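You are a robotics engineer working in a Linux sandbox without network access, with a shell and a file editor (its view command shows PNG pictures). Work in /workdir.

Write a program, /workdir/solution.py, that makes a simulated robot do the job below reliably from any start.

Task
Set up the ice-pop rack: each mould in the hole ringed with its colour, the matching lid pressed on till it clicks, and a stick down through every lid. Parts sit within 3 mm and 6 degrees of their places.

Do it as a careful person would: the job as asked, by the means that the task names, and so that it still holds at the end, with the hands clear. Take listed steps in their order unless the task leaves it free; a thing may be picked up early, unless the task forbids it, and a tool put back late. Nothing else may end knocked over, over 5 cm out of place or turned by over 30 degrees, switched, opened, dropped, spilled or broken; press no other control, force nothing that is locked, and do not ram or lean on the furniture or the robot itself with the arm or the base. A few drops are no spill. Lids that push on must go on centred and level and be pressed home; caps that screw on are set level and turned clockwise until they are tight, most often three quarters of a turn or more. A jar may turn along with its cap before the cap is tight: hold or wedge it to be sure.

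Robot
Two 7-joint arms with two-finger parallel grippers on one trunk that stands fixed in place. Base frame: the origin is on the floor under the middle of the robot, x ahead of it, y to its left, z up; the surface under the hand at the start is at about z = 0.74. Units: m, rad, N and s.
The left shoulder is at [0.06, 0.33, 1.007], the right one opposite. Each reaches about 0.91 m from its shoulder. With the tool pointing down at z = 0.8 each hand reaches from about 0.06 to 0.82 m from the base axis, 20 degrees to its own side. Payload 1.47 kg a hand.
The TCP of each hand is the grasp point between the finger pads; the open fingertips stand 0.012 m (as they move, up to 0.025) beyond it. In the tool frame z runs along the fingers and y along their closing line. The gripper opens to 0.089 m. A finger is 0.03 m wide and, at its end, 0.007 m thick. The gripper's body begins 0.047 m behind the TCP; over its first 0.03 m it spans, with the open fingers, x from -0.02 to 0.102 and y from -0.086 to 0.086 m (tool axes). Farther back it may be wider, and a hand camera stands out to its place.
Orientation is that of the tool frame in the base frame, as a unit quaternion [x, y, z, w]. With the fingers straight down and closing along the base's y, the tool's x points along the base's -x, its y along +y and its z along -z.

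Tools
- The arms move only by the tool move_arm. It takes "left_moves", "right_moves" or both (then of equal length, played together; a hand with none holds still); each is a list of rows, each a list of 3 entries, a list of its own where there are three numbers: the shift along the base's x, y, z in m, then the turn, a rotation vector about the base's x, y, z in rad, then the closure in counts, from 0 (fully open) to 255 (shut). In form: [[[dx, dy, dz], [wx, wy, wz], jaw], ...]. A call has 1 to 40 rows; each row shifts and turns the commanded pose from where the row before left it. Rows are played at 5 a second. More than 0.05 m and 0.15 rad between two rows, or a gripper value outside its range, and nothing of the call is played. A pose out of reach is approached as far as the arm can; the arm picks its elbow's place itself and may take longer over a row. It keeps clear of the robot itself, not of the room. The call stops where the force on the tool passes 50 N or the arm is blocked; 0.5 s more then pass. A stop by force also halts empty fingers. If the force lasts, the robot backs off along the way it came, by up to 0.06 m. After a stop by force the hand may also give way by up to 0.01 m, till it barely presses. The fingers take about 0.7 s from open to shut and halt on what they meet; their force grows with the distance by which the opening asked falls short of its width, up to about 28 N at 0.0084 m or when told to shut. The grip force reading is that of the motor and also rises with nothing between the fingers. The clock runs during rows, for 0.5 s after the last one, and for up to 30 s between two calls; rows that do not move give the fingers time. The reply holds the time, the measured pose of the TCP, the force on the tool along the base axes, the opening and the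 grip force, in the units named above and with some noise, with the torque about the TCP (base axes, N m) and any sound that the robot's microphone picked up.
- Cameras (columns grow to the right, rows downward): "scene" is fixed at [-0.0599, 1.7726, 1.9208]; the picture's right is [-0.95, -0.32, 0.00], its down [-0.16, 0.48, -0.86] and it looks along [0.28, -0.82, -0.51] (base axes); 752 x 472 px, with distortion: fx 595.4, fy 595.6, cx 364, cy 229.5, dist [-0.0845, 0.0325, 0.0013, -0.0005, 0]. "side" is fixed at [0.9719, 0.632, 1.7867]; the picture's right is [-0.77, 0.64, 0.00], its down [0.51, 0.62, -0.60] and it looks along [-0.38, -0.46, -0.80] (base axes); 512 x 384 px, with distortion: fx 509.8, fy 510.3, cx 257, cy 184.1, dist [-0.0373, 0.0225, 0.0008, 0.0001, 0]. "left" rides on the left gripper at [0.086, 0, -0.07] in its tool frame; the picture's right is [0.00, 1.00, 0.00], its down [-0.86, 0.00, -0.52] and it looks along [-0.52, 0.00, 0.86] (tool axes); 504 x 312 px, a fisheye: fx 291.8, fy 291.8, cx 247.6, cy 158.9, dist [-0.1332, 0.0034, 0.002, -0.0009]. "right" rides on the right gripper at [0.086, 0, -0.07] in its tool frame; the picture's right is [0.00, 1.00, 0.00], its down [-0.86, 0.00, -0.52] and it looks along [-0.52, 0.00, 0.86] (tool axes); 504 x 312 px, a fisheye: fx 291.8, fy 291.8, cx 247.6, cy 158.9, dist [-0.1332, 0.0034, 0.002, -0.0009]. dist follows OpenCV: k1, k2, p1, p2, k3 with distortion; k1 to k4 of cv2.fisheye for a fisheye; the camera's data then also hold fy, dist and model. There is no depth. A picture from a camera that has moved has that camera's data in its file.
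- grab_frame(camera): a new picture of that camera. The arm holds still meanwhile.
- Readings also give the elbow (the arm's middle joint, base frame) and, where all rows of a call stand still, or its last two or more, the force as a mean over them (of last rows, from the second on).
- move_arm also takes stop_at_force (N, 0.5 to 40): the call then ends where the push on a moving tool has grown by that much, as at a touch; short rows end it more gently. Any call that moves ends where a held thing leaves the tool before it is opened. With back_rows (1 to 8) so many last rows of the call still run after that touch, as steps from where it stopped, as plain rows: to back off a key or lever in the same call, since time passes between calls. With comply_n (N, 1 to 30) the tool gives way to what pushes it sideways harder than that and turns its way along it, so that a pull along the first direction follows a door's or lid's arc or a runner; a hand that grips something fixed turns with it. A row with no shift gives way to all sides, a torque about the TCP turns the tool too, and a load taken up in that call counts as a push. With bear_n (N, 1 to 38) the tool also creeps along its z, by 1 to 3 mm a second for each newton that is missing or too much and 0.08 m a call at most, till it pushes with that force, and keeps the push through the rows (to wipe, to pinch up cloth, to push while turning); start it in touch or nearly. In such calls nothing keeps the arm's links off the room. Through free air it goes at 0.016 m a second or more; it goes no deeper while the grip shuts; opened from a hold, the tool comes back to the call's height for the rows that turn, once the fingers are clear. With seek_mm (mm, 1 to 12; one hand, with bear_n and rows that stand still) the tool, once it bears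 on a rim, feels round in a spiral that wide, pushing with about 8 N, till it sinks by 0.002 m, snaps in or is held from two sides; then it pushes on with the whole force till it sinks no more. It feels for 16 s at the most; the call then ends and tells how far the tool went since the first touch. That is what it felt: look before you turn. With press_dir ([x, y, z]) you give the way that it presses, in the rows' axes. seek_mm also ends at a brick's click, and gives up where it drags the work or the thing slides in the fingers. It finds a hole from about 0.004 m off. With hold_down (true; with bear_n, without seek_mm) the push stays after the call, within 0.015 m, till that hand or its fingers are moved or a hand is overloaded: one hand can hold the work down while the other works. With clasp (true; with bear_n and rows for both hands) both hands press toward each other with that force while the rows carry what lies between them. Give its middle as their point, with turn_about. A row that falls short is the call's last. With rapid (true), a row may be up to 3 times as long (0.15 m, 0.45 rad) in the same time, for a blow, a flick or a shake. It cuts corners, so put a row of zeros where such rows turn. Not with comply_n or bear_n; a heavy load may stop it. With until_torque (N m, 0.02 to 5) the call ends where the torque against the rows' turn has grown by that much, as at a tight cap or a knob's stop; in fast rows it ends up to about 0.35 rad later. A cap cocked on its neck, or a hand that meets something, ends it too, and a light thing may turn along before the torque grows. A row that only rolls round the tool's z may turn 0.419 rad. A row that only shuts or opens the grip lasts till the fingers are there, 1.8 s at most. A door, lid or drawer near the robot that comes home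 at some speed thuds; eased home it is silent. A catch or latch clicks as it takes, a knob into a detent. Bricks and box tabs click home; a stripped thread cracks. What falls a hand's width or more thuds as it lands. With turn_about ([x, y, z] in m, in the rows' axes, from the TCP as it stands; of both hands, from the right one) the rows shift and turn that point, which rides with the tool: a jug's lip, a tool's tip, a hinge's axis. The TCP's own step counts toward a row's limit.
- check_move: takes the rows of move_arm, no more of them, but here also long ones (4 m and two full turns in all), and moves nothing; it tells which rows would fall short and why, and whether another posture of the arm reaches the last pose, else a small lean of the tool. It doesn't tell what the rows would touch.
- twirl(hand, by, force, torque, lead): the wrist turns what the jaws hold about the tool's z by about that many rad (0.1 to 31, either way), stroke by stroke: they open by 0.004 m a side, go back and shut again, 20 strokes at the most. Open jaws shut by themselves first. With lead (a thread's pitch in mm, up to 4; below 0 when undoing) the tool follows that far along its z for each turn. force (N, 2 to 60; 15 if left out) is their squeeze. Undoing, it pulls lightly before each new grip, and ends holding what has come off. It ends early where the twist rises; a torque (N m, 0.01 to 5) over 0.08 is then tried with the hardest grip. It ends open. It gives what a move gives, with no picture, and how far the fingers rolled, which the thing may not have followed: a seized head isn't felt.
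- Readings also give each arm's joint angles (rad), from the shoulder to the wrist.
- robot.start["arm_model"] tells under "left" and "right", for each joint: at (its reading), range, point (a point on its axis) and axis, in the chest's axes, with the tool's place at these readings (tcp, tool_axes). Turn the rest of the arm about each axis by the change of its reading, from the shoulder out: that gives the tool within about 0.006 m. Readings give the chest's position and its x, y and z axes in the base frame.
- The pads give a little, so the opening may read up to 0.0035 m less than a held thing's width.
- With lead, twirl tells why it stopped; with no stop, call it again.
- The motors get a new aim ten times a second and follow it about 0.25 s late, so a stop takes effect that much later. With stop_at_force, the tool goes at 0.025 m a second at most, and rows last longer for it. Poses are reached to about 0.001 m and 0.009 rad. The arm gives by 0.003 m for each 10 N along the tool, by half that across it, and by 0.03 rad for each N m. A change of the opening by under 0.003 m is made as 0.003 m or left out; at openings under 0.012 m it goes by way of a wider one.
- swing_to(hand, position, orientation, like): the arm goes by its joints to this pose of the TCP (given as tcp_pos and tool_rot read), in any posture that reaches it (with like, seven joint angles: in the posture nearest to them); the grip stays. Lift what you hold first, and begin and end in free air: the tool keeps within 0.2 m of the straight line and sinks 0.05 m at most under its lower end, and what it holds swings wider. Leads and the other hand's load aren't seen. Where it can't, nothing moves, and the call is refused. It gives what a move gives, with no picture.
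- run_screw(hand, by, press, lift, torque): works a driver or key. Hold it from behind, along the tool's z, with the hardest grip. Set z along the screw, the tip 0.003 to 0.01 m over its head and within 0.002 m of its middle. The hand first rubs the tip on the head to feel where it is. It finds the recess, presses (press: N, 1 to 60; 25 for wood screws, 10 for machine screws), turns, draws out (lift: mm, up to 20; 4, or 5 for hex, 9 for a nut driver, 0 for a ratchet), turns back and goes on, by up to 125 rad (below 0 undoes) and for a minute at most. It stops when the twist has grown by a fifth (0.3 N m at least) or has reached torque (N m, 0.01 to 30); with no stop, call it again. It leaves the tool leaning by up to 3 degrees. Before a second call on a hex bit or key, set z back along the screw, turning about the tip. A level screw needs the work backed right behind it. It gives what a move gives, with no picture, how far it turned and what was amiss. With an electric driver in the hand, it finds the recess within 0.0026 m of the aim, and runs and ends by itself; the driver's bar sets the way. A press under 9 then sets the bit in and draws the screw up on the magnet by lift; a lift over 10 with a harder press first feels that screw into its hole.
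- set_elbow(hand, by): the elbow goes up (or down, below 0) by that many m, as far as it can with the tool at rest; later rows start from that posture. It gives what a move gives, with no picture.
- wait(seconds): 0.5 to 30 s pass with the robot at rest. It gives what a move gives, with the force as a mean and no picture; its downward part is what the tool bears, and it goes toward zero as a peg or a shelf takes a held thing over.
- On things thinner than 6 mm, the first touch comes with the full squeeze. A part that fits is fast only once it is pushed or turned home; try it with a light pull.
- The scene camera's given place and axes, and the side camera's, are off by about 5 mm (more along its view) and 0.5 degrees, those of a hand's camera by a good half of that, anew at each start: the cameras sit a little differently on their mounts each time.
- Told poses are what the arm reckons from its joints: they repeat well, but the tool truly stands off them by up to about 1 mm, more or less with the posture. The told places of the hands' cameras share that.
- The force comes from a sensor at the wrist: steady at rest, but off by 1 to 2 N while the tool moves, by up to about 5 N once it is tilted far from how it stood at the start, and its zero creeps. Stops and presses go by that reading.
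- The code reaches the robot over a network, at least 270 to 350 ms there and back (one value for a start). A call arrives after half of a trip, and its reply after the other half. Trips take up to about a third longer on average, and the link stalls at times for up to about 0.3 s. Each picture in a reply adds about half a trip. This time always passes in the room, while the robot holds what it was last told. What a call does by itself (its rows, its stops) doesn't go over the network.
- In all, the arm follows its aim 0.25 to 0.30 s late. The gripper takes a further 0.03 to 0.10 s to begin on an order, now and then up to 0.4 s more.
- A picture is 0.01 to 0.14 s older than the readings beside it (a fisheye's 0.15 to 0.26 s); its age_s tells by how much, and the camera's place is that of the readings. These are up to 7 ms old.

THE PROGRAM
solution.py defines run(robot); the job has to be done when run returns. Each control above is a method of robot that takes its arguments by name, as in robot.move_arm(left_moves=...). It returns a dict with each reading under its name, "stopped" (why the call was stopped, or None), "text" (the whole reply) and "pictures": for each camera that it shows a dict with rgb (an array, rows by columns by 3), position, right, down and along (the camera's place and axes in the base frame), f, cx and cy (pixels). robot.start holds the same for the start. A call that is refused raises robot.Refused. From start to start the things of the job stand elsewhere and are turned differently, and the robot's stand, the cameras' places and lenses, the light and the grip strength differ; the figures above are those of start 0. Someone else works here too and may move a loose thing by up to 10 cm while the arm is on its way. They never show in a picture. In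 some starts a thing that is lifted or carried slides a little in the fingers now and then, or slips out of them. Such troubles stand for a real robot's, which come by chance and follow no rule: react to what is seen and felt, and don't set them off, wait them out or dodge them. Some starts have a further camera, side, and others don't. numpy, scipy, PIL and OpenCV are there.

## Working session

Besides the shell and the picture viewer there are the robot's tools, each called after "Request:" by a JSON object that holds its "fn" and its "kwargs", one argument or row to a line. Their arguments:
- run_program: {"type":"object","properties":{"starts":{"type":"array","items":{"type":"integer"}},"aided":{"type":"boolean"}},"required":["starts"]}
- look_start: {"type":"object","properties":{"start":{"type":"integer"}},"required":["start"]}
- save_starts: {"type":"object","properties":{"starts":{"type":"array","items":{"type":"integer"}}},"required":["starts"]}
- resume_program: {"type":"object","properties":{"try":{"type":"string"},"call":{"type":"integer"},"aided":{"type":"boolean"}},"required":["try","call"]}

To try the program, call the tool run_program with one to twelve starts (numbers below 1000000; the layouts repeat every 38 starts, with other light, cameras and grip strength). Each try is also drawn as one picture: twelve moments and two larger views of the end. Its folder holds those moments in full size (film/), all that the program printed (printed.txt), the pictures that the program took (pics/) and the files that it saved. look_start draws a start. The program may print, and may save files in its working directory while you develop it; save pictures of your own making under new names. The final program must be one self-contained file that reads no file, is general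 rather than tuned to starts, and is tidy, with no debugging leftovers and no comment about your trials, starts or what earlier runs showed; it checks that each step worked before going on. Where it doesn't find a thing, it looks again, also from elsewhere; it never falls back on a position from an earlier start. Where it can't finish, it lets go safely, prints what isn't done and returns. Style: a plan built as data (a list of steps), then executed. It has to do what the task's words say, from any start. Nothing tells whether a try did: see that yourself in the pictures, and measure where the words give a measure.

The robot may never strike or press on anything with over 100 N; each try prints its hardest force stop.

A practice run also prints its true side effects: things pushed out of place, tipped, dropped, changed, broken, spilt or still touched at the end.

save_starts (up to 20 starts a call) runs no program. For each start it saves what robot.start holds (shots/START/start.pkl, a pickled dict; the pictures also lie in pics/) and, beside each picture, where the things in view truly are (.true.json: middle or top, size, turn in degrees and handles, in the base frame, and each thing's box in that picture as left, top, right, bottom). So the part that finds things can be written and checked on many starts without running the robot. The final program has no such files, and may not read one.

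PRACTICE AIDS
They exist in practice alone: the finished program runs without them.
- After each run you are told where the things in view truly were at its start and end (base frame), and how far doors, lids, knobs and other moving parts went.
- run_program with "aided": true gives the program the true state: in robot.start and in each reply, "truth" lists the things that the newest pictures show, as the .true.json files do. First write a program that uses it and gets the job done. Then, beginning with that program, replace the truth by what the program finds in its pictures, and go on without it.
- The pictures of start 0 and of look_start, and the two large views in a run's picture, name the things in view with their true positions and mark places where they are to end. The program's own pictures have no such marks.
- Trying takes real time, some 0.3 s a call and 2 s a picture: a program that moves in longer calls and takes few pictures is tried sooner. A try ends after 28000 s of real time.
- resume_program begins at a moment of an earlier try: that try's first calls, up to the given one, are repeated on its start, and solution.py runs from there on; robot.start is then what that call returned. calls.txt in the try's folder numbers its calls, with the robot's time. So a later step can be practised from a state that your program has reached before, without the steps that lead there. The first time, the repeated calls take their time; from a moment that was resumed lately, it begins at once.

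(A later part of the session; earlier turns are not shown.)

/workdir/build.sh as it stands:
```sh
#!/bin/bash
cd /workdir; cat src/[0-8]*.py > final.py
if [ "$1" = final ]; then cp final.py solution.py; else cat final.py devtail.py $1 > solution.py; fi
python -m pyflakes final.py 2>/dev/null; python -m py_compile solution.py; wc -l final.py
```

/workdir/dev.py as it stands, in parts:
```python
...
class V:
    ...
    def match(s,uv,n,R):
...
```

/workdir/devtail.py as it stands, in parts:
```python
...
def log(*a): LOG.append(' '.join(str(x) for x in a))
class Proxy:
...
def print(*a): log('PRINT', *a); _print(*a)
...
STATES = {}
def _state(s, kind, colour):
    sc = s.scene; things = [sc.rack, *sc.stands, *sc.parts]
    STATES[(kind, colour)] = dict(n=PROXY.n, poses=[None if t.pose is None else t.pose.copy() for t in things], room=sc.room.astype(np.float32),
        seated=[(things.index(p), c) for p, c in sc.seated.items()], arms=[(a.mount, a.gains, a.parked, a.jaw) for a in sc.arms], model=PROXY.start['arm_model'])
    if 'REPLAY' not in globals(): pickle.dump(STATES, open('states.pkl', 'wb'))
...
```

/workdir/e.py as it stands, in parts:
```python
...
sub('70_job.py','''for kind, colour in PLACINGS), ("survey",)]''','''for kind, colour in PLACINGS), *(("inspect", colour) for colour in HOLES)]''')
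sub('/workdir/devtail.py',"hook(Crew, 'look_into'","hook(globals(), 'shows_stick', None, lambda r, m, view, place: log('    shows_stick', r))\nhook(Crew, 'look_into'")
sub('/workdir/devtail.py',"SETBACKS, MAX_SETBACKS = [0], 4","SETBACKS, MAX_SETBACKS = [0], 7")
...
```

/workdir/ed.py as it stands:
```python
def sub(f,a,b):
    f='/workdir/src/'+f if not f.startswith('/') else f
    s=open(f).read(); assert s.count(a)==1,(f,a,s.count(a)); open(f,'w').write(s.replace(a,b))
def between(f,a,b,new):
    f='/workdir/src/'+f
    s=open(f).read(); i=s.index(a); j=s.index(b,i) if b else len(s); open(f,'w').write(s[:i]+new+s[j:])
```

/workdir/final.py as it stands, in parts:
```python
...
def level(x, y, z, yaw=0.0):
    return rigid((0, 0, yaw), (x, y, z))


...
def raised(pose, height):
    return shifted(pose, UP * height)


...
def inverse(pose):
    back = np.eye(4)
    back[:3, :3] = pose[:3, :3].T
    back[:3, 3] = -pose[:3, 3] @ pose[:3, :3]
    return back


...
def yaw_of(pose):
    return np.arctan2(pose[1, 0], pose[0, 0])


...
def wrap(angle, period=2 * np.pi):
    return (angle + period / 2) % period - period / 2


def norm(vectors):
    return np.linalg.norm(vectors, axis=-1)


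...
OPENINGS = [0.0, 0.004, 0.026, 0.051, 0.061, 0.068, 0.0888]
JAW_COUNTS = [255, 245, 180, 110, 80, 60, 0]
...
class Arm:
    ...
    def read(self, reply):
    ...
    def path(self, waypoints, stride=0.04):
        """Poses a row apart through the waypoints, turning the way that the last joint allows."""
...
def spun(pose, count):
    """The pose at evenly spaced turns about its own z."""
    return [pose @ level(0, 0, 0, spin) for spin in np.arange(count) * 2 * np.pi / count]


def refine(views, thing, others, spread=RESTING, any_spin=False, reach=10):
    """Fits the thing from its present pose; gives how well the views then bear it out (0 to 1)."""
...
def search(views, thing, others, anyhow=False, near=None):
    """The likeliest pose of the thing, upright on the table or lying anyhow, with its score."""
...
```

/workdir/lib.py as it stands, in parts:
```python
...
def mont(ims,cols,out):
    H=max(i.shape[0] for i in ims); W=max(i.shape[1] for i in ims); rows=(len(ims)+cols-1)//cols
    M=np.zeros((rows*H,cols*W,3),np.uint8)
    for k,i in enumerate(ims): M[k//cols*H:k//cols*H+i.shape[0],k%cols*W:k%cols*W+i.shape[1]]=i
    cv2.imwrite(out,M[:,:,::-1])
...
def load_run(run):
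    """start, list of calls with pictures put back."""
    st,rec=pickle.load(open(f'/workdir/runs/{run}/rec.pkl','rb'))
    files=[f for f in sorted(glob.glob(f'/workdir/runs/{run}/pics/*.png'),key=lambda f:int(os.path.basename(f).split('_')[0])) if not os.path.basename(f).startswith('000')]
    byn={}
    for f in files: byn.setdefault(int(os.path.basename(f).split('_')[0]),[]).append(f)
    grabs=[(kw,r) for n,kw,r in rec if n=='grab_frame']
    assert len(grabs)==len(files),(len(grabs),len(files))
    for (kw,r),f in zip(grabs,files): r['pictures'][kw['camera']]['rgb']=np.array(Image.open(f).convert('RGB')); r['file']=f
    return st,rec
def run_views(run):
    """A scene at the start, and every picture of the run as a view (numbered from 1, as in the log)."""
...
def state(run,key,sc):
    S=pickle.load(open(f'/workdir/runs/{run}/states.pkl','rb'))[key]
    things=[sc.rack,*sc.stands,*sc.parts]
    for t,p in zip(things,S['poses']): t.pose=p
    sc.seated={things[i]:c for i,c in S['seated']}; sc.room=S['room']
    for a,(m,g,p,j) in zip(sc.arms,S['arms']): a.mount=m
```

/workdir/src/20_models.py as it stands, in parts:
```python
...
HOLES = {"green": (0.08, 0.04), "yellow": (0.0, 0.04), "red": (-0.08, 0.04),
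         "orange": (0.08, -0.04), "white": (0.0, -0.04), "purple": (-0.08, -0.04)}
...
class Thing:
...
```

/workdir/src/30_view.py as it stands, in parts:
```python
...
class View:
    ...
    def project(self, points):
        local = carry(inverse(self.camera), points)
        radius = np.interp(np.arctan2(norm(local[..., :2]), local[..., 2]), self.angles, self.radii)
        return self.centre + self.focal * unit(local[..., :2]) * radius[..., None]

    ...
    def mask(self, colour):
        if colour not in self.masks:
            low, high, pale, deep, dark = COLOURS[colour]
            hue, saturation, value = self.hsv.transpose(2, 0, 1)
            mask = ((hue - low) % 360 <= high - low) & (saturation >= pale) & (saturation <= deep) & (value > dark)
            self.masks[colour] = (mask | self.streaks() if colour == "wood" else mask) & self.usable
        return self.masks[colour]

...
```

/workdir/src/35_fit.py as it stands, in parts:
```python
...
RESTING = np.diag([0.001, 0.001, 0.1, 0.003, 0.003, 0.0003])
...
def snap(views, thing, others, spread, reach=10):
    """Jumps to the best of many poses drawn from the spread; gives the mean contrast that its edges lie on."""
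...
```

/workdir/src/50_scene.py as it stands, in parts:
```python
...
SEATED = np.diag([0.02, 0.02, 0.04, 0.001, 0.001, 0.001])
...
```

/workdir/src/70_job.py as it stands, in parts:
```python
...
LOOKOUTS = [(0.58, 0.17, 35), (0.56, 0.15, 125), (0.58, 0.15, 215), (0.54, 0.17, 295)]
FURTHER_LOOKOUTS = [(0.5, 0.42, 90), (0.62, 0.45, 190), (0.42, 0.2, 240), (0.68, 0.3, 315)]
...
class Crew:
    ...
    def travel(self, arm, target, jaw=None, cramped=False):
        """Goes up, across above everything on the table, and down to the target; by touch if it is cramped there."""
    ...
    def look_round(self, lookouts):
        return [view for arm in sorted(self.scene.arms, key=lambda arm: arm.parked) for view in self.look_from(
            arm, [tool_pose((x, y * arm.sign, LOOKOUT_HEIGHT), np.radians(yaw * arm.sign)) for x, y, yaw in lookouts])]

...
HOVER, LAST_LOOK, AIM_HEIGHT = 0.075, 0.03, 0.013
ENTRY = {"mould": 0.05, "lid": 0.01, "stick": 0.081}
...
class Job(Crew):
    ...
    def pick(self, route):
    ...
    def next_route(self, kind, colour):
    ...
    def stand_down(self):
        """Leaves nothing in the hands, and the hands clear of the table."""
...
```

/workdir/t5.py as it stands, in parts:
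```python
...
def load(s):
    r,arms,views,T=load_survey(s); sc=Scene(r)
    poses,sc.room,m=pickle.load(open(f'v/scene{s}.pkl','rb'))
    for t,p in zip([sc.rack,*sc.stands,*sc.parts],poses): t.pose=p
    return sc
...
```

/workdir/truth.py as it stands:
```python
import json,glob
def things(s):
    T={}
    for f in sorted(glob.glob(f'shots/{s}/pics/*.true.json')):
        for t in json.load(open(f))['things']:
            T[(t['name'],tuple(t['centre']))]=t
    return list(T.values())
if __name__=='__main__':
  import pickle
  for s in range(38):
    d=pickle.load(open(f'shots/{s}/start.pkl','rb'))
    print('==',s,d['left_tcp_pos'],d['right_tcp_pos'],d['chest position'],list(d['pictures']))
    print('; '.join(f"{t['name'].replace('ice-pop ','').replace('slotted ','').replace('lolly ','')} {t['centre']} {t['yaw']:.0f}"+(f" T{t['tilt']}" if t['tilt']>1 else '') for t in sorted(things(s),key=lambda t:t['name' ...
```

View /workdir/v/a.png

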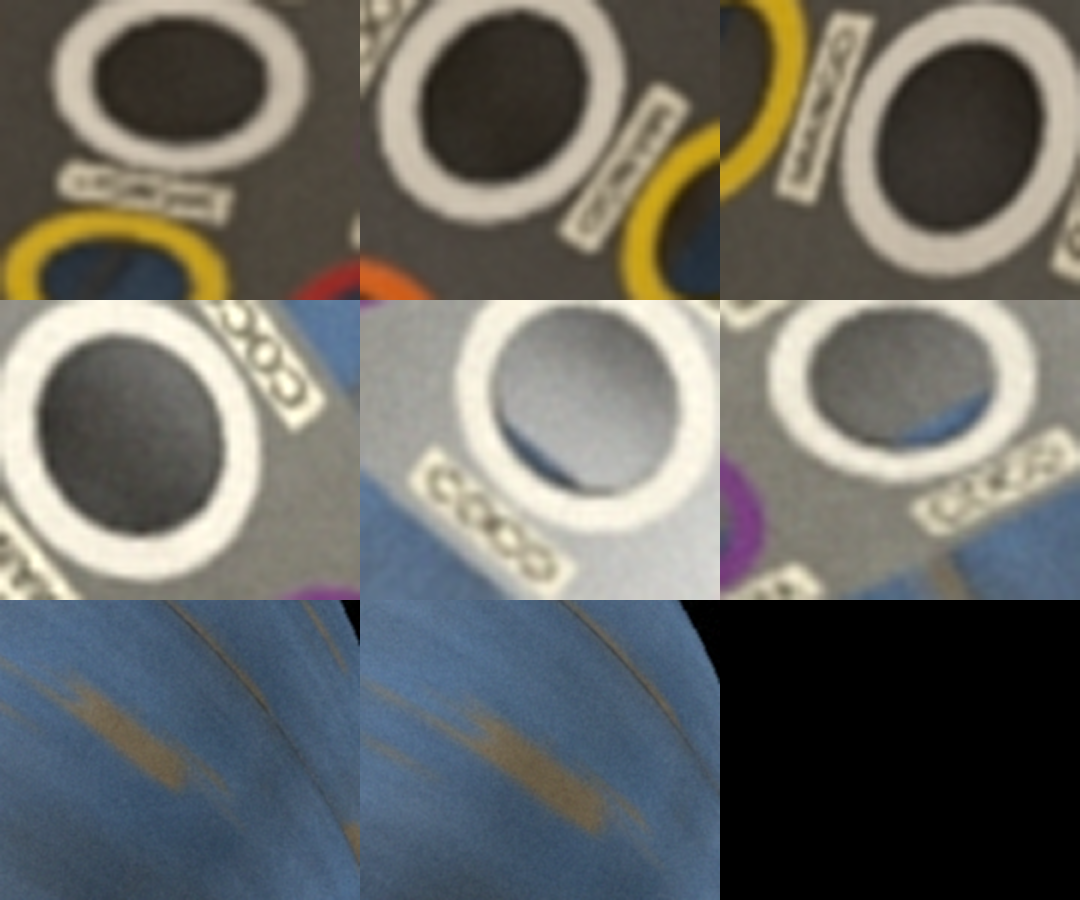

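```bash
cd /workdir; python - <<'E'
from ed import *
sub('devtail.py',"    STATES[(kind, colour)] = dict(","    STATES[(kind, colour) if (kind, colour) not in STATES else (kind, colour, PROXY.n)] = dict(")
E
cat > t19.py <<'E'
from lib import *
import re
def cases(run):
    n=None
    for l in open(f'runs/{run}/log.txt'):
        m=re.search(r'look \w+ pic(\d+)',l)
        if m: n=int(m[1]); fresh=True; continue
        m=re.match(r'    refine (\w+) lid \S+ \(e \S+\) \[\s*(\S+)\s+(\S+)\s+(\S+)\s*\] yaw (\S+) lean (\S+)',l)
        if m and fresh:
            yield n,m[1],np.array([float(m[i]) for i in (2,3,4)])/1000,np.radians(float(m[5]))
        if not l.startswith('    track grey'): fresh=False
def spin_merits(views,lid,others):
    out=[]
    for p in spun(lid.pose,36)[:18]:
        g=Thing('lid',lid.colour,p); out.append(bridge_contrast(views,g,others))
    return np.array(out)
if __name__=='__main__':
  for run in sys.argv[1:]:
    sc,first,views=run_views(run)
    S=pickle.load(open(f'runs/{run}/states.pkl','rb')) if os.path.exists(f'runs/{run}/states.pkl') else None
    if S: 
        for a,(m,g,p,j) in zip(sc.arms,next(iter(S.values()))['arms']): a.mount=m
    for n,c,mid,yaw in cases(run):
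        v=views[n]; lid=Thing('lid',c,level(*mid[:2],mid[2]-0.0095,yaw)); p0=lid.pose
        if norm(v.eye-mid)>0.3: continue
        refine([v],lid,[],SEATED*(1,1,0.3,2,2,2)); p0=lid.pose
        ms=[]
        for p in spun(p0,16)[:8]:
            lid.pose=p; m=snap([v],lid,[],RESTING); ms.append((m,np.degrees(wrap(yaw_of(lid.pose)-yaw,np.pi))))
        best=max(ms); rival=max([m for m in ms if abs(wrap(m[1]-best[1],180))>20])
        print(run,n,c,'z%.0f'%(mid[2]*1000),'d%.0f'%(norm(v.eye-mid)*1000),'best %.3f @%.0f rival %.3f @%.0f'%(*best,*rival),'<<<' if abs(best[1])>10 or best[0]-rival[0]<0.03 else '')
E
python t19.py 015_start6 015_start4 015_start7 > o1.txt; wc -l o1.txt; grep '<<<' o1.txt; head -20 o1.txt
```

```text
58 o1.txt
015_start6 65 white z750 d187 best 0.710 @76 rival 0.664 @36 <<<
015_start6 66 white z750 d145 best 0.685 @74 rival 0.622 @45 <<<
015_start6 68 white z826 d203 best 0.678 @75 rival 0.631 @36 <<<
015_start6 176 white z826 d208 best 0.650 @68 rival 0.590 @16 <<<
015_start6 229 white z827 d208 best 0.680 @58 rival 0.625 @-4 <<<
015_start6 259 white z827 d208 best 0.640 @52 rival 0.580 @-86 <<<
015_start6 49 green z749 d184 best 0.596 @0 rival 0.547 @-52 
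015_start6 50 green z749 d146 best 0.572 @-0 rival 0.509 @-39 
015_start6 52 green z827 d192 best 0.581 @-2 rival 0.532 @-54 
015_start6 53 yellow z750 d176 best 0.680 @-1 rival 0.623 @-49 
015_start6 54 yellow z750 d141 best 0.646 @0 rival 0.584 @-51 
015_start6 56 yellow z826 d177 best 0.672 @1 rival 0.605 @-50 
015_start6 57 red z750 d197 best 0.637 @0 rival 0.589 @-52 
015_start6 58 red z750 d155 best 0.590 @-0 rival 0.534 @-47 
015_start6 60 red z824 d212 best 0.570 @-1 rival 0.520 @-51 
015_start6 61 orange z749 d180 best 0.627 @-0 rival 0.583 @47 
015_start6 62 orange z749 d142 best 0.581 @-1 rival 0.530 @53 
015_start6 64 orange z826 d189 best 0.607 @-0 rival 0.556 @44 
015_start6 65 white z750 d187 best 0.710 @76 rival 0.664 @36 <<<
015_start6 66 white z750 d145 best 0.685 @74 rival 0.622 @45 <<<
015_start6 68 white z826 d203 best 0.678 @75 rival 0.631 @36 <<<
015_start6 69 purple z749 d190 best 0.555 @-1 rival 0.501 @-51 
015_start6 70 purple z749 d149 best 0.515 @0 rival 0.452 @-50 
015_start6 72 purple z826 d207 best 0.543 @-1 rival 0.497 @-51 
015_start6 176 white z826 d208 best 0.650 @68 rival 0.590 @16 <<<
015_start6 229 white z827 d208 best 0.680 @58 rival 0.625 @-4 <<<Traceback (most recent call last):
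  File "<stdin>", line 2, in <module>
  File "/workdir/ed.py", line 3, in sub
    s=open(f).read(); assert s.count(a)==1,(f,a,s.count(a)); open(f,'w').write(s.replace(a,b))
      ~~~~^^^
FileNotFoundError: [Errno 2] No such file or directory: '/workdir/src/devtail.py'
```

```bash
cd /workdir; sed -i 's/    STATES\[(kind, colour)\] = dict(/    STATES[(kind, colour) if (kind, colour) not in STATES else (kind, colour, PROXY.n)] = dict(/' devtail.py; sed -n '860,1030p' runs/015_start6/log.txt | grep -v " move " | cut -c1-170
```

```text
!! SETBACK the wood stick does not go into its place
PRINT white stick: the wood stick does not go into its place; looking again
SETDOWN wood stick
  #587 look left pic147
    load wood stick slid 0.1 [479.8 121.  807.1] yaw -39.9 lean 54.4 | err [-0.2  3.  -2.9] yaw 0.1 truetilt 55
SURVEY
  #596 look left pic148
  #598 look left pic149
  #600 look left pic150
  #602 look left pic151
  #605 look right pic152
  #607 look right pic153
  #609 look right pic154
  #611 look right pic155
    track grey rack True e 0.91 moved [-2.1  0.5 -1.5] | err [-0.1  0.8 -0.2] yaw -0.4 truetilt 0
    track wood stand True e 0.92 moved [ 0.1 -0.3  0.3] 
    track wood stand True e 0.85 moved [ 0.5 -0.  -0.4] 
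    refine wood stick 0.09 (e 0.47) [483.6 118.2 775.1] yaw -32.4 lean 54.1 moved [ 3.6 -1.8 -0.4] | err [-0.4  5.2 30.1] yaw 6.6 truetilt 90
    refine white lid 0.59 (e 0.73) [613.2 -16.1 823.8] yaw 11.8 lean 2.4 moved [ 0.6 -0.2 -0.5] 
HUNT wood stick
LOOKINTO
  #613 look right pic156
    shows_stick False
    search wood stick 0.19 [ 871.8 -107.   776.2] yaw -138.7 lean 120.3 | err [164.8 -28.  -33.8] yaw 31.3 truetilt 0
  #615 look right pic157
  #617 look right pic158
    search wood stick 0.00 nowhere 
    search wood stick 0.06 [ 614.6 -747.4  746.7] yaw -10.0 lean 89.7 | err [  65.6 -638.4  -63.3] yaw -22.0 truetilt 1
  #619 look right pic159
  #621 look right pic160
    search wood stick 0.16 [ 578.5 -800.4  745.3] yaw -61.8 lean 90.2 | err [  29.5 -691.4  -64.7] yaw -73.8 truetilt 1
    search wood stick 0.00 nowhere 
  #623 look right pic161
  #625 look right pic162
  #627 look right pic163
  #629 look right pic164
  #632 look left pic165
  #634 look left pic166
  #636 look left pic167
  #638 look left pic168
HUNT wood stick
LOOKINTO
  #640 look left pic169
    shows_stick False
    search wood stick 0.11 [827.7 100.2 801.9] yaw 96.7 lean 51.2 | err [136.7 102.2  -8.1] yaw 85.7 truetilt 0
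  #642 look left pic170
  #644 look left pic171
    search wood stick 0.00 nowhere 
    search wood stick 0.00 nowhere 
SURVEYED missing ['wood stick'] seated 17 cpu 252
LOOKINTO
  #647 look right pic172
    shows_stick True
LOOKINTO
  #649 look right pic173
    shows_stick True
LOOKINTO
  #651 look right pic174
    shows_stick True
LOOKINTO
  #653 look right pic175
    shows_stick True
LOOKINTO
  #655 look right pic176
    refine white lid 0.55 (e 0.74) [614.3 -17.7 826.2] yaw 14.9 lean 0.2 moved [ 1.8 -1.8  1.9] 
LOOKINTO
  #657 look right pic177
    shows_stick True
SURVEY
  #660 look left pic178
  #662 look left pic179
  #664 look left pic180
  #666 look left pic181
  #669 look right pic182
  #671 t1732.6 set_ r n0 {'by': 0.03156643299686856} p[ 579.5 -150.1 1049.6] F[-0.4, 0.1, 0.0] w89.0 q7 62 el1.27   
  #672 look right pic183
  #674 look right pic184
  #677 look right pic185
    track grey rack True e 0.91 moved [-0.2 -0.2  0.2] | err [-0.3  0.6 -0. ] yaw -0.4 truetilt 0
    track wood stand True e 0.90 moved [-0.4 -0.5  0.6] 
    track wood stand True e 0.84 moved [-0.5 -0.   0.1] 
    refine white lid 0.59 (e 0.72) [613.1 -16.3 824.3] yaw 16.6 lean 2.2 moved [ 0.7 -0.2 -0.3] 
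HUNT wood stick
LOOKINTO
  #679 t1751.7 set_ r n0 {'by': 0.04259600662961204} p[577.2   3.3 924.8] F[-0.4, 0.2, 0.3] w89.0 q7 -110 el1.23   
  #680 look right pic186
    shows_stick False
    search wood stick 0.58 [483.1 112.4 747.6] yaw 50.0 lean 90.3 | err [-0.9 -0.6  2.6] yaw 89.0 truetilt 90
  #683 look left pic187
  #685 look left pic188
    search wood stick 0.63 [483.4 113.2 745.8] yaw -19.7 lean 90.1 | err [-0.6  0.2  0.8] yaw 19.3 truetilt 90
SURVEYED missing [] seated 17 cpu 268
PICK wood stick [483.4 113.2 745.8] yaw -38.6 lean 90.1 by left lean -0>+0 w 0.002 skim cost 4.7 to table @90
  #688 look left pic189
    refine wood stick 0.78 (e 0.87) [483.7 112.7 745.7] yaw -54.5 lean 90.3 moved [ 0.2 -0.5 -0.1] | err [-0.3 -0.3  0.7] yaw -15.5 truetilt 90
  #690 look left pic190
    refine wood stick 0.74 (e 0.81) [484.4 112.3 745.9] yaw -59.5 lean 90.3 moved [ 0.7 -0.4  0.2] | err [ 0.4 -0.7  0.9] yaw -20.5 truetilt 90
SETDOWN wood stick
  #697 look left pic191
    load wood stick slid 0.5 [ 419.9 -210.3  777.1] yaw 74.7 lean 90.0 | err [-0.1 -0.3  0.1] yaw -78.3 truetilt 91
```

```bash
cd /workdir; sed -n '1085,1270p' runs/015_start6/log.txt | grep -v " move " | cut -c1-170; cat t15.py
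```

```text
SETDOWN wood stick
  #743 look left pic200
    load wood stick slid 0.2 [480.6 120.3 807.8] yaw 160.1 lean 54.1 | err [-0.4 -0.7 -1.2] yaw 0.1 truetilt 126
SURVEY
  #751 look left pic201
  #753 look left pic202
  #755 look left pic203
  #757 look left pic204
  #760 look right pic205
  #762 look right pic206
  #764 look right pic207
  #766 look right pic208
    track grey rack True e 0.90 moved [-2.  -0.5 -1.4] | err [-0.1  0.7 -0.4] yaw -0.4 truetilt 0
    track wood stand True e 0.90 moved [ 0.2  0.6 -0.8] 
    track wood stand True e 0.86 moved [ 0.4 -0.2 -0.4] 
    refine wood stick 0.08 (e 0.45) [474.4 123.4 775.3] yaw 158.2 lean 54.0 moved [-5.6  3.4 -0.3] | err [-0.6  1.4 30.3] yaw -0.8 truetilt 90
    refine white lid 0.62 (e 0.72) [612.2 -16.2 823.7] yaw 24.2 lean 1.5 moved [-0.4 -0.2 -0.4] 
HUNT wood stick
LOOKINTO
  #768 look right pic209
    shows_stick False
    search wood stick 0.00 nowhere 
  #770 look right pic210
  #772 look right pic211
  #774 look right pic212
  #776 look right pic213
  #779 look left pic214
  #781 look left pic215
  #783 look left pic216
  #785 look left pic217
HUNT wood stick
LOOKINTO
  #787 look left pic218
    shows_stick False
    search wood stick 0.17 [200.6 603.1 810.4] yaw 44.0 lean 150.6 | err [-274.4  481.1   65.4] yaw 65.0 truetilt 90
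  #789 look left pic219
  #791 look left pic220
    search wood stick 0.00 nowhere 
    search wood stick 0.19 [ 210.7 -629.4  787.9] yaw -18.2 lean 55.2 | err [-338.3 -520.4  -22.1] yaw -30.2 truetilt 1
  #794 look right pic221
  #796 look right pic222
    search wood stick 0.15 [ 165.  -714.7  821.8] yaw -153.3 lean 32.6 | err [-384.  -605.7   11.8] yaw 14.7 truetilt 1
    search wood stick 0.03 [849.2 128.3 775.8] yaw 90.5 lean 36.3 | err [158.2 130.3 -34.2] yaw 79.5 truetilt 0
  #799 look left pic223
  #801 look left pic224
    search wood stick 0.00 nowhere 
SURVEYED missing ['wood stick'] seated 17 cpu 329
LOOKINTO
  #804 look right pic225
    shows_stick True
LOOKINTO
  #806 look right pic226
    shows_stick True
LOOKINTO
  #808 look right pic227
    shows_stick True
LOOKINTO
  #810 look right pic228
    shows_stick True
LOOKINTO
  #812 look right pic229
    refine white lid 0.66 (e 0.71) [613.5 -14.9 826.7] yaw 27.8 lean 2.6 moved [0.8 1.1 2.5] 
LOOKINTO
  #814 look right pic230
    shows_stick True
SURVEY
  #817 look left pic231
  #819 look left pic232
  #821 look left pic233
  #823 look left pic234
  #826 look right pic235
  #828 look right pic236
  #830 look right pic237
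  #832 look right pic238
    track grey rack True e 0.88 moved [ 0.  -0.1  0.6] | err [-0.1  0.6  0.1] yaw -0.3 truetilt 0
    track wood stand True e 0.90 moved [-0.  -0.3  0.3] 
    track wood stand True e 0.84 moved [-0.4  0.5  1.1] 
    refine white lid 0.57 (e 0.68) [612.3 -16.4 824.2] yaw 31.0 lean 1.6 moved [-0.3 -0.4 -0.5] 
HUNT wood stick
LOOKINTO
  #834 look right pic239
    shows_stick False
    search wood stick 0.14 [362.4 688.7 806. ] yaw -117.6 lean 95.1 | err [-112.6  566.7   61. ] yaw 83.4 truetilt 90
  #837 look left pic240
  #839 look left pic241
    search wood stick 0.16 [432.  763.1 817.2] yaw 117.0 lean 87.1 | err [-43.  641.1  72.2] yaw -42.0 truetilt 90
    search wood stick 0.24 [307.2 573.3 874.7] yaw 30.1 lean 136.7 | err [-167.8  451.3  129.7] yaw 51.1 truetilt 90
  #841 look left pic242
  #843 look left pic243
    search wood stick 0.00 nowhere 
    search wood stick 0.16 [830.8 103.8 798.8] yaw -144.8 lean 46.0 | err [139.8 105.8 -11.2] yaw 24.2 truetilt 0
  #845 look left pic244
  #847 t2264.6 set_ l n0 {'by': 0.0336749939334342} p[695.2 176.9 925.1] F[-0.1, 0.5, 0.0] w88.3 q7 64 el1.19   
  #848 look left pic245
    search wood stick 0.11 [833.5 121.1 785.3] yaw 7.6 lean 46.3 | err [142.5 123.1 -24.7] yaw -3.4 truetilt 0
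  #850 look left pic246
  #852 look left pic247
  #854 look left pic248
  #856 look left pic249
  #859 look right pic250
  #861 look right pic251
  #863 look right pic252
  #865 look right pic253
HUNT wood stick
LOOKINTO
  #867 look right pic254
    shows_stick False
    search wood stick 0.00 nowhere 
SURVEYED missing ['wood stick'] seated 17 cpu 375
LOOKINTO
  #869 look right pic255
    shows_stick True
LOOKINTO
from lib import *
# offline hunt for the on-edge stick of 013_start2
sc,first,views=run_views('013_start2')
sc.first_sight(first+views[1:9])
print([show(t) for t in sc.stands])
for c in HOLES:
    for k,d in (('mould',sc.moulds),('lid',sc.lids)):
        d[c].pose=sc.place_of(k,c); sc.seated[d[c]]=c
V=views[127:135]
sc.take_stock(V)
st=[s for s in sc.sticks if s.pose is None]; print(len(st))
for c in HOLES:
    g=Thing('stick','wood',sc.place_of('stick',c)); print(c,'%.2f'%refine(V,g,sc.things(),SEATED),end=' ')
print(sc.sits(st[0],'green',V))
st[0].pose=sc.place_of('stick','green')
cl=Clues(V,'wood',sc.things())
print([p.round(3) for p in cl.patches('stick',LEVELS,8)])
t=time.time(); s,st[1].pose=search(V,st[1],sc.things(),anyhow=True); print(s,show(st[1]),st[1].pose[:3,0],time.time()-t)
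```

```bash
cd /workdir; cat > t20.py <<'E'
from lib import *
run='015_start6'
sc,first,views=run_views(run)
state(run,('stick','white'),sc)
ims=[]
for lo,P in ((148,(0.484,0.113,0.745)),(201,(0.475,0.122,0.745))):
  a=[];b=[]
  for n in range(lo,lo+8):
    v=views[n]; u=v.project(np.array(P)).round().astype(int)
    x0,y0=np.clip(u[0]-55,0,504-110),np.clip(u[1]-55,0,312-110)
    a.append(cv2.resize(v.rgb[y0:y0+110,x0:x0+110],None,fx=1.8,fy=1.8,interpolation=cv2.INTER_CUBIC))
    b.append(cv2.resize(np.dstack([v.mask('wood')[y0:y0+110,x0:x0+110].astype(np.uint8)*255]*3),None,fx=1.8,fy=1.8,interpolation=cv2.INTER_NEAREST))
  ims+=a+b
mont(ims,8,'v/a.png')
E
python t20.py
```

```text
(no output)
```

View /workdir/v/a.png

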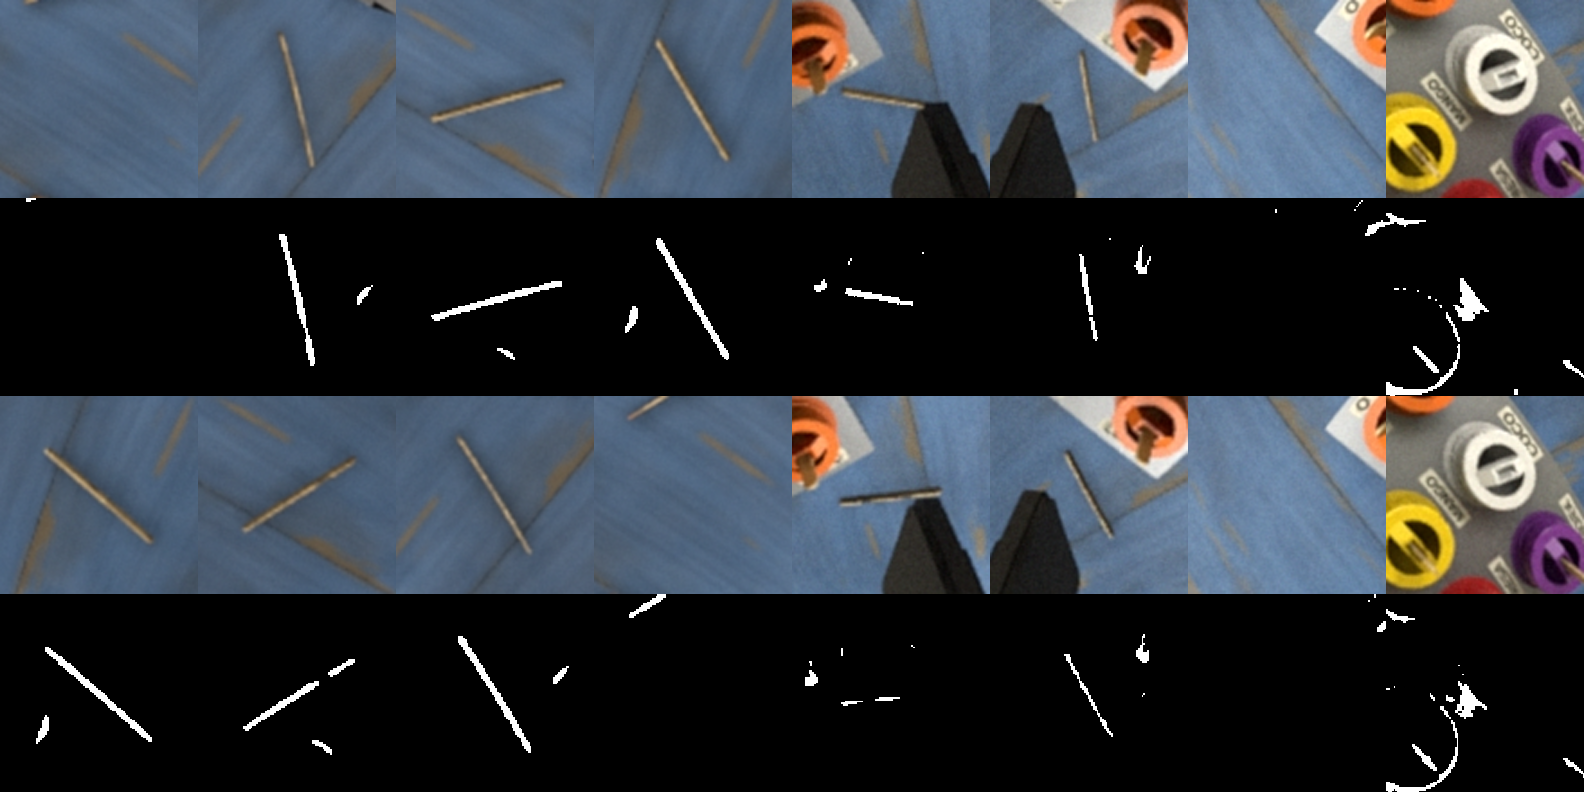

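```bash
cd /workdir; for r in runs/01*/log.txt; do grep -B6 -H "slipped out" $r | grep -v PRINT | grep -E "PUT|move|SETBACK" | cut -c1-330; done; cat ed.py; ls *.py | tr '\n' ' '
```

```text
runs/013_start2/log.txt-    refine purple mould 0.63 (e 0.74) [576.3 243.3 776.5] yaw -180.0 lean 0.5 moved [-0.1  0.3 -0.1] | err [-1.7  0.3 -0.5] yaw 38.0 truetilt 0
runs/013_start2/log.txt-  #147 t369.9 move l n6 {'stop_at_force': 4.0} p[576.2 243.8 819.1] F[-0.4, -0.3, 0.1] w62.5 q7 -41 el1.26   
runs/013_start2/log.txt-  #148 t371.8 move l n3  p[576.2 243.9 819.5] F[-0.4, -0.6, 0.4] w46.0 q7 -42 el1.26   
runs/013_start2/log.txt-  #149 t373.4 move l n4  p[576.2 243.7 851.6] F[-0.3, -0.3, -0.2] w46.0 q7 -43 el1.27   
runs/013_start2/log.txt-PUT purple mould
runs/013_start2/log.txt-  #150 t376.0 move l n14  p[494.2 120.7 964.2] F[-0.4, -0.3, 0.3] w0.0 q7 -33 el1.30 STOP stopped in row 8 (left hand): the held thing left the tool; the commanded pose is now the measured one HEARD thud 
runs/013_start2/log.txt:!! SETBACK the purple mould slipped out of the fingers
runs/014_start4/log.txt-    track wood stand True e 0.79 moved [ 0.2 -0.1 -0.1] 
runs/014_start4/log.txt-  #441 t1034.8 move l n7 {'stop_at_force': 4.0} p[671.1 238.1 866.5] F[-0.5, -0.8, -0.2] w19.3 q7 -96 el1.21   
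runs/014_start4/log.txt-  #442 t1036.6 move l n3  p[671.3 238.2 866.8] F[-0.2, -0.5, 0.1] w2.0 q7 -96 el1.21   
runs/014_start4/log.txt-  #443 t1038.4 move l n5  p[671.7 238.5 913.2] F[-0.4, -0.9, -0.1] w2.0 q7 -95 el1.22   
runs/014_start4/log.txt-PUT wood stick
runs/014_start4/log.txt-  #444 t1041.7 move l n21  p[ 542.3   99.2 1001.7] F[0.1, -0.4, -0.2] w0.0 q7 -17 el1.28 STOP stopped in row 13 (left hand): the held thing left the tool; the commanded pose is now the measured one HEARD thud 
runs/014_start4/log.txt:!! SETBACK the wood stick slipped out of the fingers
runs/015_start4/log.txt-    track wood stand True e 0.82 moved [-0.3  0.1 -0.2] 
runs/015_start4/log.txt-  #400 t915.0 move l n6 {'stop_at_force': 4.0} p[671.6 273.1 867.4] F[0.1, -0.6, 0.2] w19.6 q7 -73 el1.21   
runs/015_start4/log.txt-  #401 t916.9 move l n3  p[671.6 272.7 867.6] F[0.2, -0.5, -0.3] w2.0 q7 -72 el1.21   
runs/015_start4/log.txt-  #402 t918.7 move l n5  p[671.5 272.5 914.1] F[-0.3, -0.6, -0.4] w2.0 q7 -74 el1.22   
runs/015_start4/log.txt-PUT wood stick
runs/015_start4/log.txt-  #403 t922.6 move l n20  p[ 558.6   48.5 1001.8] F[-0.4, -0.6, -0.4] w0.0 q7 21 el1.26 STOP stopped in row 16 (left hand): the held thing left the tool; the commanded pose is now the measured one HEARD thud 
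runs/015_start4/log.txt:!! SETBACK the wood stick slipped out of the fingers
def sub(f,a,b):
    f='/workdir/src/'+f if not f.startswith('/') else f
    s=open(f).read(); assert s.count(a)==1,(f,a,s.count(a)); open(f,'w').write(s.replace(a,b))
def between(f,a,b,new):
    f='/workdir/src/'+f
    s=open(f).read(); i=s.index(a); j=s.index(b,i) if b else len(s); open(f,'w').write(s[:i]+new+s[j:])
cam.py dev.py devtail.py e.py ed.py final.py lib.py solution.py surv.py t1.py t10.py t11.py t12.py t13.py t14.py t15.py t16.py t17.py t18.py t18b.py t19.py t2.py t20.py t3.py t4.py t5.py t6.py t7.py t8.py t9.py truth.py up.py xlib.py 
```

```bash
cd /workdir; head -5 runs/015_start7/calls.txt | cut -c1-200; tail -2 runs/015_start7/calls.txt | cut -c1-200; python - <<'E'
import pickle
for r in ('015_start7','015_start4','015_start6'):
    S=pickle.load(open(f'runs/{r}/states.pkl','rb')); print(r,{k:v['n'] for k,v in S.items() if k[1]=='green'})
st,rec=pickle.load(open('runs/015_start7/rec.pkl','rb')); print(len(rec), sum(r[0]=='check_move' for r in rec))
E
sed -n 270,280p runs/015_start7/calls.txt | cut -c1-150; grep -E "#27[0-9] " runs/015_start7/log.txt | cut -c1-100
```

```text
1 3.6 s move_arm
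2 7.4 s move_arm
3 7.7 s grab_frame
4 12.1 s move_arm
5 12.5 s grab_frame
438 1016.0 s grab_frame
439 1020.0 s move_arm
015_start7 {('mould', 'green'): 18, ('lid', 'green'): 154, ('stick', 'green'): 292}
015_start4 {('mould', 'green'): 577, ('lid', 'green'): 577, ('stick', 'green'): 577}
015_start6 {('mould', 'green'): 867, ('lid', 'green'): 867, ('stick', 'green'): 867}
439 6
270 641.0 s move_arm
271 647.0 s move_arm
272 648.9 s move_arm
273 649.3 s grab_frame
274 651.1 s move_arm
275 651.4 s grab_frame
276 653.9 s move_arm
277 655.6 s move_arm
278 657.2 s move_arm
279 661.7 s move_arm
280 663.5 s move_arm
  #270 t641.0 move l n23  p[ 379.8  520.  1048.7] F[-0.6, -0.3, -0.2] w40.8 q7 5 el1.30   ['head pan
  #271 t647.0 move r n24  p[469.2 220.9 924. ] F[-0.6, -0.1, -0.2] w67.5 q7 85 el1.15   ['head pan, 
  #272 t648.9 move r n5  p[469.8 221.2 840.9] F[0.0, -0.3, -0.3] w67.5 q7 86 el1.14   ['head pan, ti
  #273 look right pic65
  #274 t651.1 move r n4  p[469.6 221.3 796. ] F[-0.4, -0.3, -0.3] w67.5 q7 86 el1.13   ['head pan, t
  #275 look right pic66
  #276 t653.9 move r n7 {'stop_at_force': 4.0} p[469.5 220.8 765.6] F[-0.3, -0.4, -0.4] w67.5 q7 87 
  #277 t655.6 move r n3  p[469.5 220.8 765.8] F[-0.2, -0.5, -0.3] w54.0 q7 87 el1.12   ['head pan, t
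  #278 t657.2 move r n4  p[469.1 221.  797.5] F[-0.4, 0.0, -0.4] w54.0 q7 86 el1.13   ['head pan, ti
  #279 t661.7 move r n18  p[ 376.  -141.3  924.5] F[-0.7, -0.3, -0.4] w54.0 q7 -5 el1.30   ['head pa
```

```bash
cd /workdir; cat >> devtail.py <<'E'
# ---- forced drops and resuming
DROP = [None]
_getattr = Proxy.__getattr__
def _dropping(s, name):
    call = _getattr(s, name)
    if name != 'move_arm': return call
    def move(**kw):
        key = 'left_moves' if 'left_moves' in kw else 'right_moves'
        rows = kw[key]
        if DROP[0] is None or len(rows) < 8 or rows[0][2] < 250: return call(**kw)
        k, DROP[0] = max(2, int(DROP[0] * (len(rows) - 2))), None
        counts = int(np.interp(s.rec[-1][2].get(key[:-5] + 'gripper_width', 0.05) + 0.02, OPENINGS, JAW_COUNTS))
        log('FORCED DROP at row', k, 'of', len(rows))
        call(**{key: rows[:k - 1] + [[a, b, counts] for a, b, _ in rows[k - 1:k + 2]]})
        r = dict(call(**{key: [[[0, 0, 0], [0, 0, 0], 255]] * 5})); r['stopped'] = 'the held thing left the tool'
        return r
    return move
Proxy.__getattr__ = _dropping
def resumed(robot, name, key):
    st, rec = pickle.load(open(f'/workdir/runs/{name}/rec.pkl', 'rb'))
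    S = pickle.load(open(f'/workdir/runs/{name}/states.pkl', 'rb'))[key]
    robot.start = st; job = Job(robot); sc = job.scene; job.first_views = []
    things = [sc.rack, *sc.stands, *sc.parts]
    for t, p in zip(things, S['poses']): t.pose = p
    sc.seated = {things[i]: c for i, c in S['seated']}; sc.room = S['room']
    last = robot.wait(seconds=0.5)
    for a, (m, g, p, j) in zip(sc.arms, S['arms']): a.mount, a.gains, a.parked, a.jaw = m, g, p, j; a.read(last); a.heard = ''
    _state(job, 'start', 'start')
    return job
E
cat > x_collect.py <<'E'
MAX_SETBACKS = 99
def _run(robot):
    job = resumed(robot, FROM, (KIND, 'green')); sc = job.scene; random = np.random.default_rng(SEED)
    for colour in HOLES:
        try:
            route = job.next_route(KIND, colour); job.pick(route)
            DROP[0] = random.uniform(0.45, 1.0)
            job.travel(route.arm, raised(route.goal @ inverse(route.arm.hold), ENTRY[KIND] + AIM_HEIGHT))
        except Setback as why: pass
    _state(job, 'dropped', 'all')
    job.look_round(LOOKOUTS); job.look_round(FURTHER_LOOKOUTS); job.stand_down()
E
mk(){ printf "FROM, KIND, SEED = '$1', '$2', $3\n" > x.py; cat x_collect.py >> x.py; ./build.sh x.py; }; mk 015_start7 stick 1
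```

```text
1734 final.py
```

Request:
{"fn": "resume_program", "kwargs": {
  "try": "015_start7",
  "call": 292,
  "aided": true
}}

```text
start 7: the program ran to its end; ended at 914 s after 95 calls; force stops 0; side effects: none; picture: runs/016_start7/film.png
truly, at the start (base frame, m): ice-pop rack middle [0.463, -0.128, 0.77], turned -14.0 degrees; red ice-pop mould middle [0.595, -0.296, 0.777], turned -99.0 degrees; lolly stick middle [0.722, 0.173, 0.807], turned -90.0 degrees; yellow ice-pop mould middle [0.472, 0.083, 0.777], turned -179.0 degrees; lolly stick middle [0.722, 0.139, 0.807], turned -90.0 degrees; green ice-pop mould middle [0.678, -0.241, 0.777], turned -104.0 degrees; lolly stick middle [0.722, 0.105, 0.807], turned -90.0 degrees; purple ice-pop mould middle [0.686, 0.007, 0.777], turned 60.0 degrees; lolly stick middle [0.722, -0.363, 0.807], turned -90.0 degrees; white ice-pop mould middle [0.512, -0.361, 0.777], turned -156.0 degrees; lolly stick middle [0.722, -0.397, 0.807], turned -90.0 degrees; orange ice-pop mould middle [0.774, 0.076, 0.777], turned -107.0 degrees; lolly stick middle [0.722, -0.431, 0.807], turned -90.0 degrees; red slotted lid middle [0.63, 0.122, 0.749], turned 23.0 degrees; yellow slotted lid middle [0.811, -0.434, 0.749], turned -58.0 degrees; green slotted lid middle [0.744, -0.103, 0.749], turned -161.0 degrees
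truly, at the end (base frame, m): ice-pop rack middle [0.463, -0.128, 0.77], turned -14.0 degrees; red ice-pop mould middle [0.397, -0.064, 0.787], turned -53.0 degrees; lolly stick middle [0.554, -0.021, 0.741], turned -68.0 degrees; yellow ice-pop mould middle [0.473, -0.083, 0.787], turned 170.0 degrees; lolly stick middle [0.557, 0.072, 0.741], turned -84.0 degrees; green ice-pop mould middle [0.552, -0.103, 0.787], turned -84.0 degrees; lolly stick middle [0.509, 0.025, 0.741], turned 109.0 degrees; purple ice-pop mould middle [0.377, -0.142, 0.787], turned 65.0 degrees; lolly stick middle [0.609, -0.198, 0.741], turned -12.0 degrees; white ice-pop mould middle [0.455, -0.161, 0.787], turned -125.0 degrees; lolly stick middle [0.525, -0.185, 0.808], turned -2.0 degrees; orange ice-pop mould middle [0.532, -0.18, 0.787], turned -142.0 degrees; lolly stick middle [0.46, -0.117, 0.801], turned -111.0 degrees; red slotted lid middle [0.397, -0.064, 0.825], turned -13.0 degrees; yellow slotted lid middle [0.473, -0.083, 0.825], turned -11.0 degrees; green slotted lid middle [0.552, -0.103, 0.825], turned 166.0 degrees
```

```bash
cd /workdir; ls runs | tail -3; grep -E "FORCED|SETBACK|Traceback" runs/016_start7/log.txt | cut -c1-150; ls runs/016_start7 runs/016_start7/pics | head -60
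```

```text
015_start6
015_start7
016_start7
FORCED DROP at row 11 of 18
!! SETBACK the wood stick slipped out of the fingers
FORCED DROP at row 16 of 19
!! SETBACK the wood stick slipped out of the fingers
FORCED DROP at row 8 of 19
!! SETBACK the wood stick slipped out of the fingers
FORCED DROP at row 16 of 19
!! SETBACK the wood stick slipped out of the fingers
FORCED DROP at row 9 of 18
!! SETBACK the wood stick slipped out of the fingers
FORCED DROP at row 11 of 19
!! SETBACK the wood stick slipped out of the fingers
runs/016_start7:
calls.txt
film
film.png
log.txt
pics
printed.txt
rec.pkl
solution.py
states.pkl

runs/016_start7/pics:
337_right.json
337_right.png
341_left.json
341_left.png
344_left.json
344_left.png
352_right.json
352_right.png
354_right.json
354_right.png
363_left.json
363_left.png
365_left.json
365_left.png
373_right.json
373_right.png
375_right.json
375_right.png
383_right.json
383_right.png
385_right.json
385_right.png
393_left.json
393_left.png
395_left.json
395_left.png
403_left.json
403_left.png
405_left.json
405_left.png
407_left.json
407_left.png
409_left.json
409_left.png
412_right.json
412_right.png
414_right.json
414_right.png
417_right.json
417_right.png
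419_right.json
419_right.png
421_right.json
421_right.png
423_right.json
423_right.png
425_right.json
425_right.png
```

View /workdir/runs/016_start7/film.png

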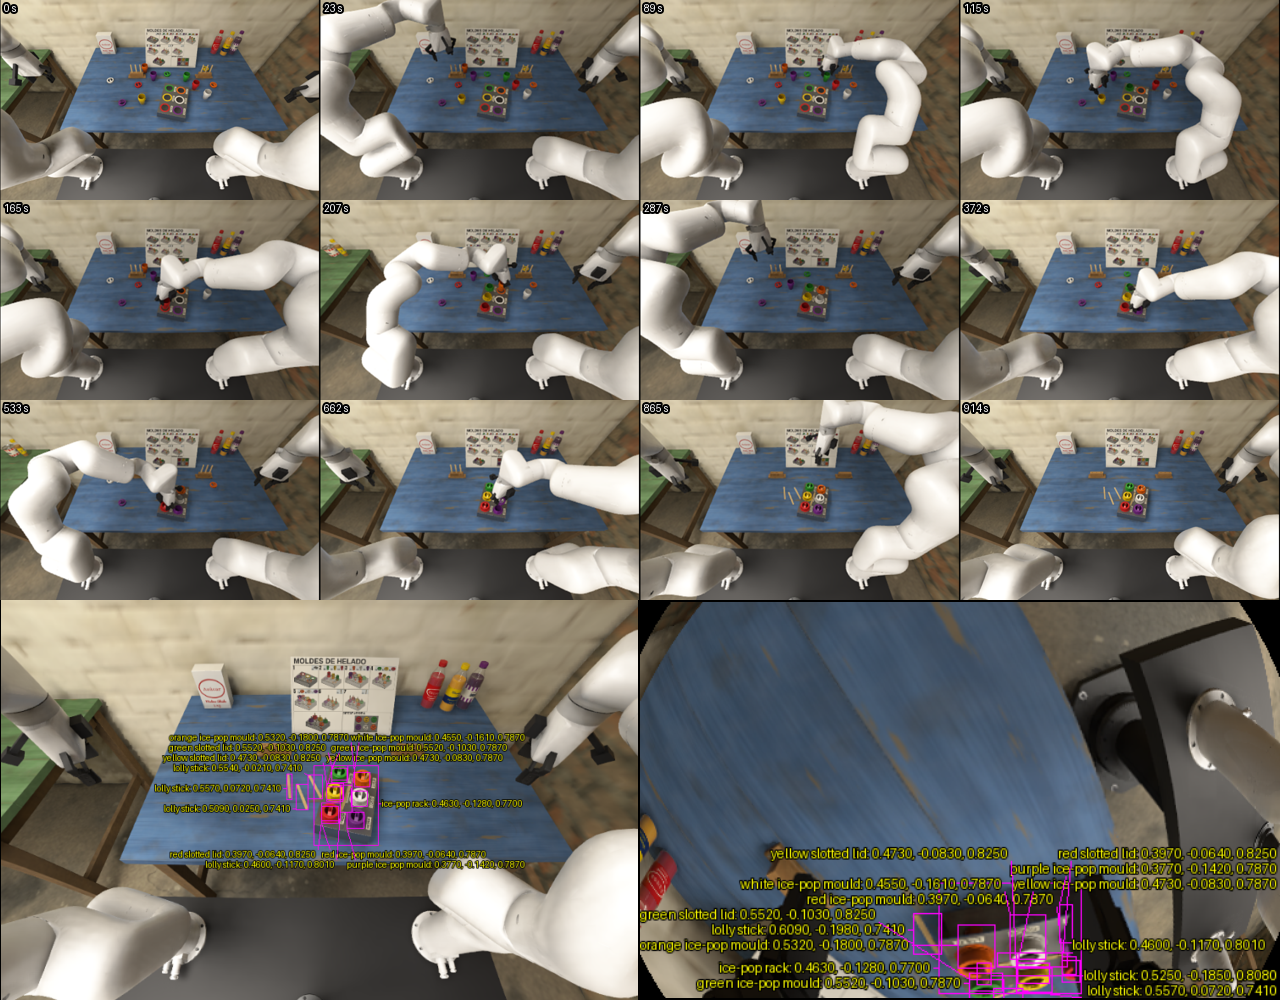

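```bash
cd /workdir; python - <<'E'
from ed import *
sub('/workdir/lib.py',"""    assert len(grabs)==len(files),(len(grabs),len(files))
""","""    files=files[len(files)-len(grabs):]
    if 'arm_model' not in st or 'left' not in (st.get('pictures') or {}): st=pickle.load(open(sorted(glob.glob(f"/workdir/runs/*_{run.split('_')[1]}/rec.pkl"),key=os.path.getsize)[-1],'rb'))[0]
""")
E
cat > t20.py <<'E'
from lib import *
run='016_start7'
sc,first,views=run_views(run)
state(run,('dropped','all'),sc)
print(len(views))
ims=[]
for n in range(len(views)-16,len(views)-8):
    v=views[n]; u=v.project(np.array((0.5,-0.15,0.82))).round().astype(int)
    x0,y0=np.clip(u[0]-100,0,504-200),np.clip(u[1]-80,0,312-160)
    ims.append(cv2.resize(v.rgb[y0:y0+160,x0:x0+200],None,fx=2,fy=2,interpolation=cv2.INTER_CUBIC))
T={}
for v in views[-16:]:
    for t in v.truth or []:
        if 'stick' in t['name']: T[tuple(t['centre'])]=t
for t in T.values(): print(t)
mont(ims,4,'v/a.png')
E
python t20.py
```

```text
29
{'name': 'lolly stick', 'centre': [0.554, -0.021, 0.741], 'size': [0.01, 0.002, 0.114], 'yaw': -68.0, 'tilt': 90, 'foot_top_z': [0.74, 0.742]}
{'name': 'lolly stick', 'centre': [0.557, 0.072, 0.741], 'size': [0.01, 0.002, 0.114], 'yaw': -84.0, 'tilt': 90, 'foot_top_z': [0.74, 0.742]}
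{'name': 'lolly stick', 'centre': [0.509, 0.025, 0.741], 'size': [0.01, 0.002, 0.114], 'yaw': 109.0, 'tilt': 90, 'foot_top_z': [0.74, 0.742]}
{'name': 'lolly stick', 'centre': [0.609, -0.198, 0.741], 'size': [0.01, 0.002, 0.114], 'yaw': -12.0, 'tilt': 90, 'foot_top_z': [0.74, 0.742]}
{'name': 'lolly stick', 'centre': [0.525, -0.185, 0.808], 'size': [0.01, 0.002, 0.114], 'yaw': -2.0, 'tilt': 14, 'foot_top_z': [0.752, 0.865]}
{'name': 'lolly stick', 'centre': [0.46, -0.117, 0.801], 'size': [0.01, 0.002, 0.114], 'yaw': -111.0, 'tilt': 90, 'foot_top_z': [0.8, 0.802]}
```

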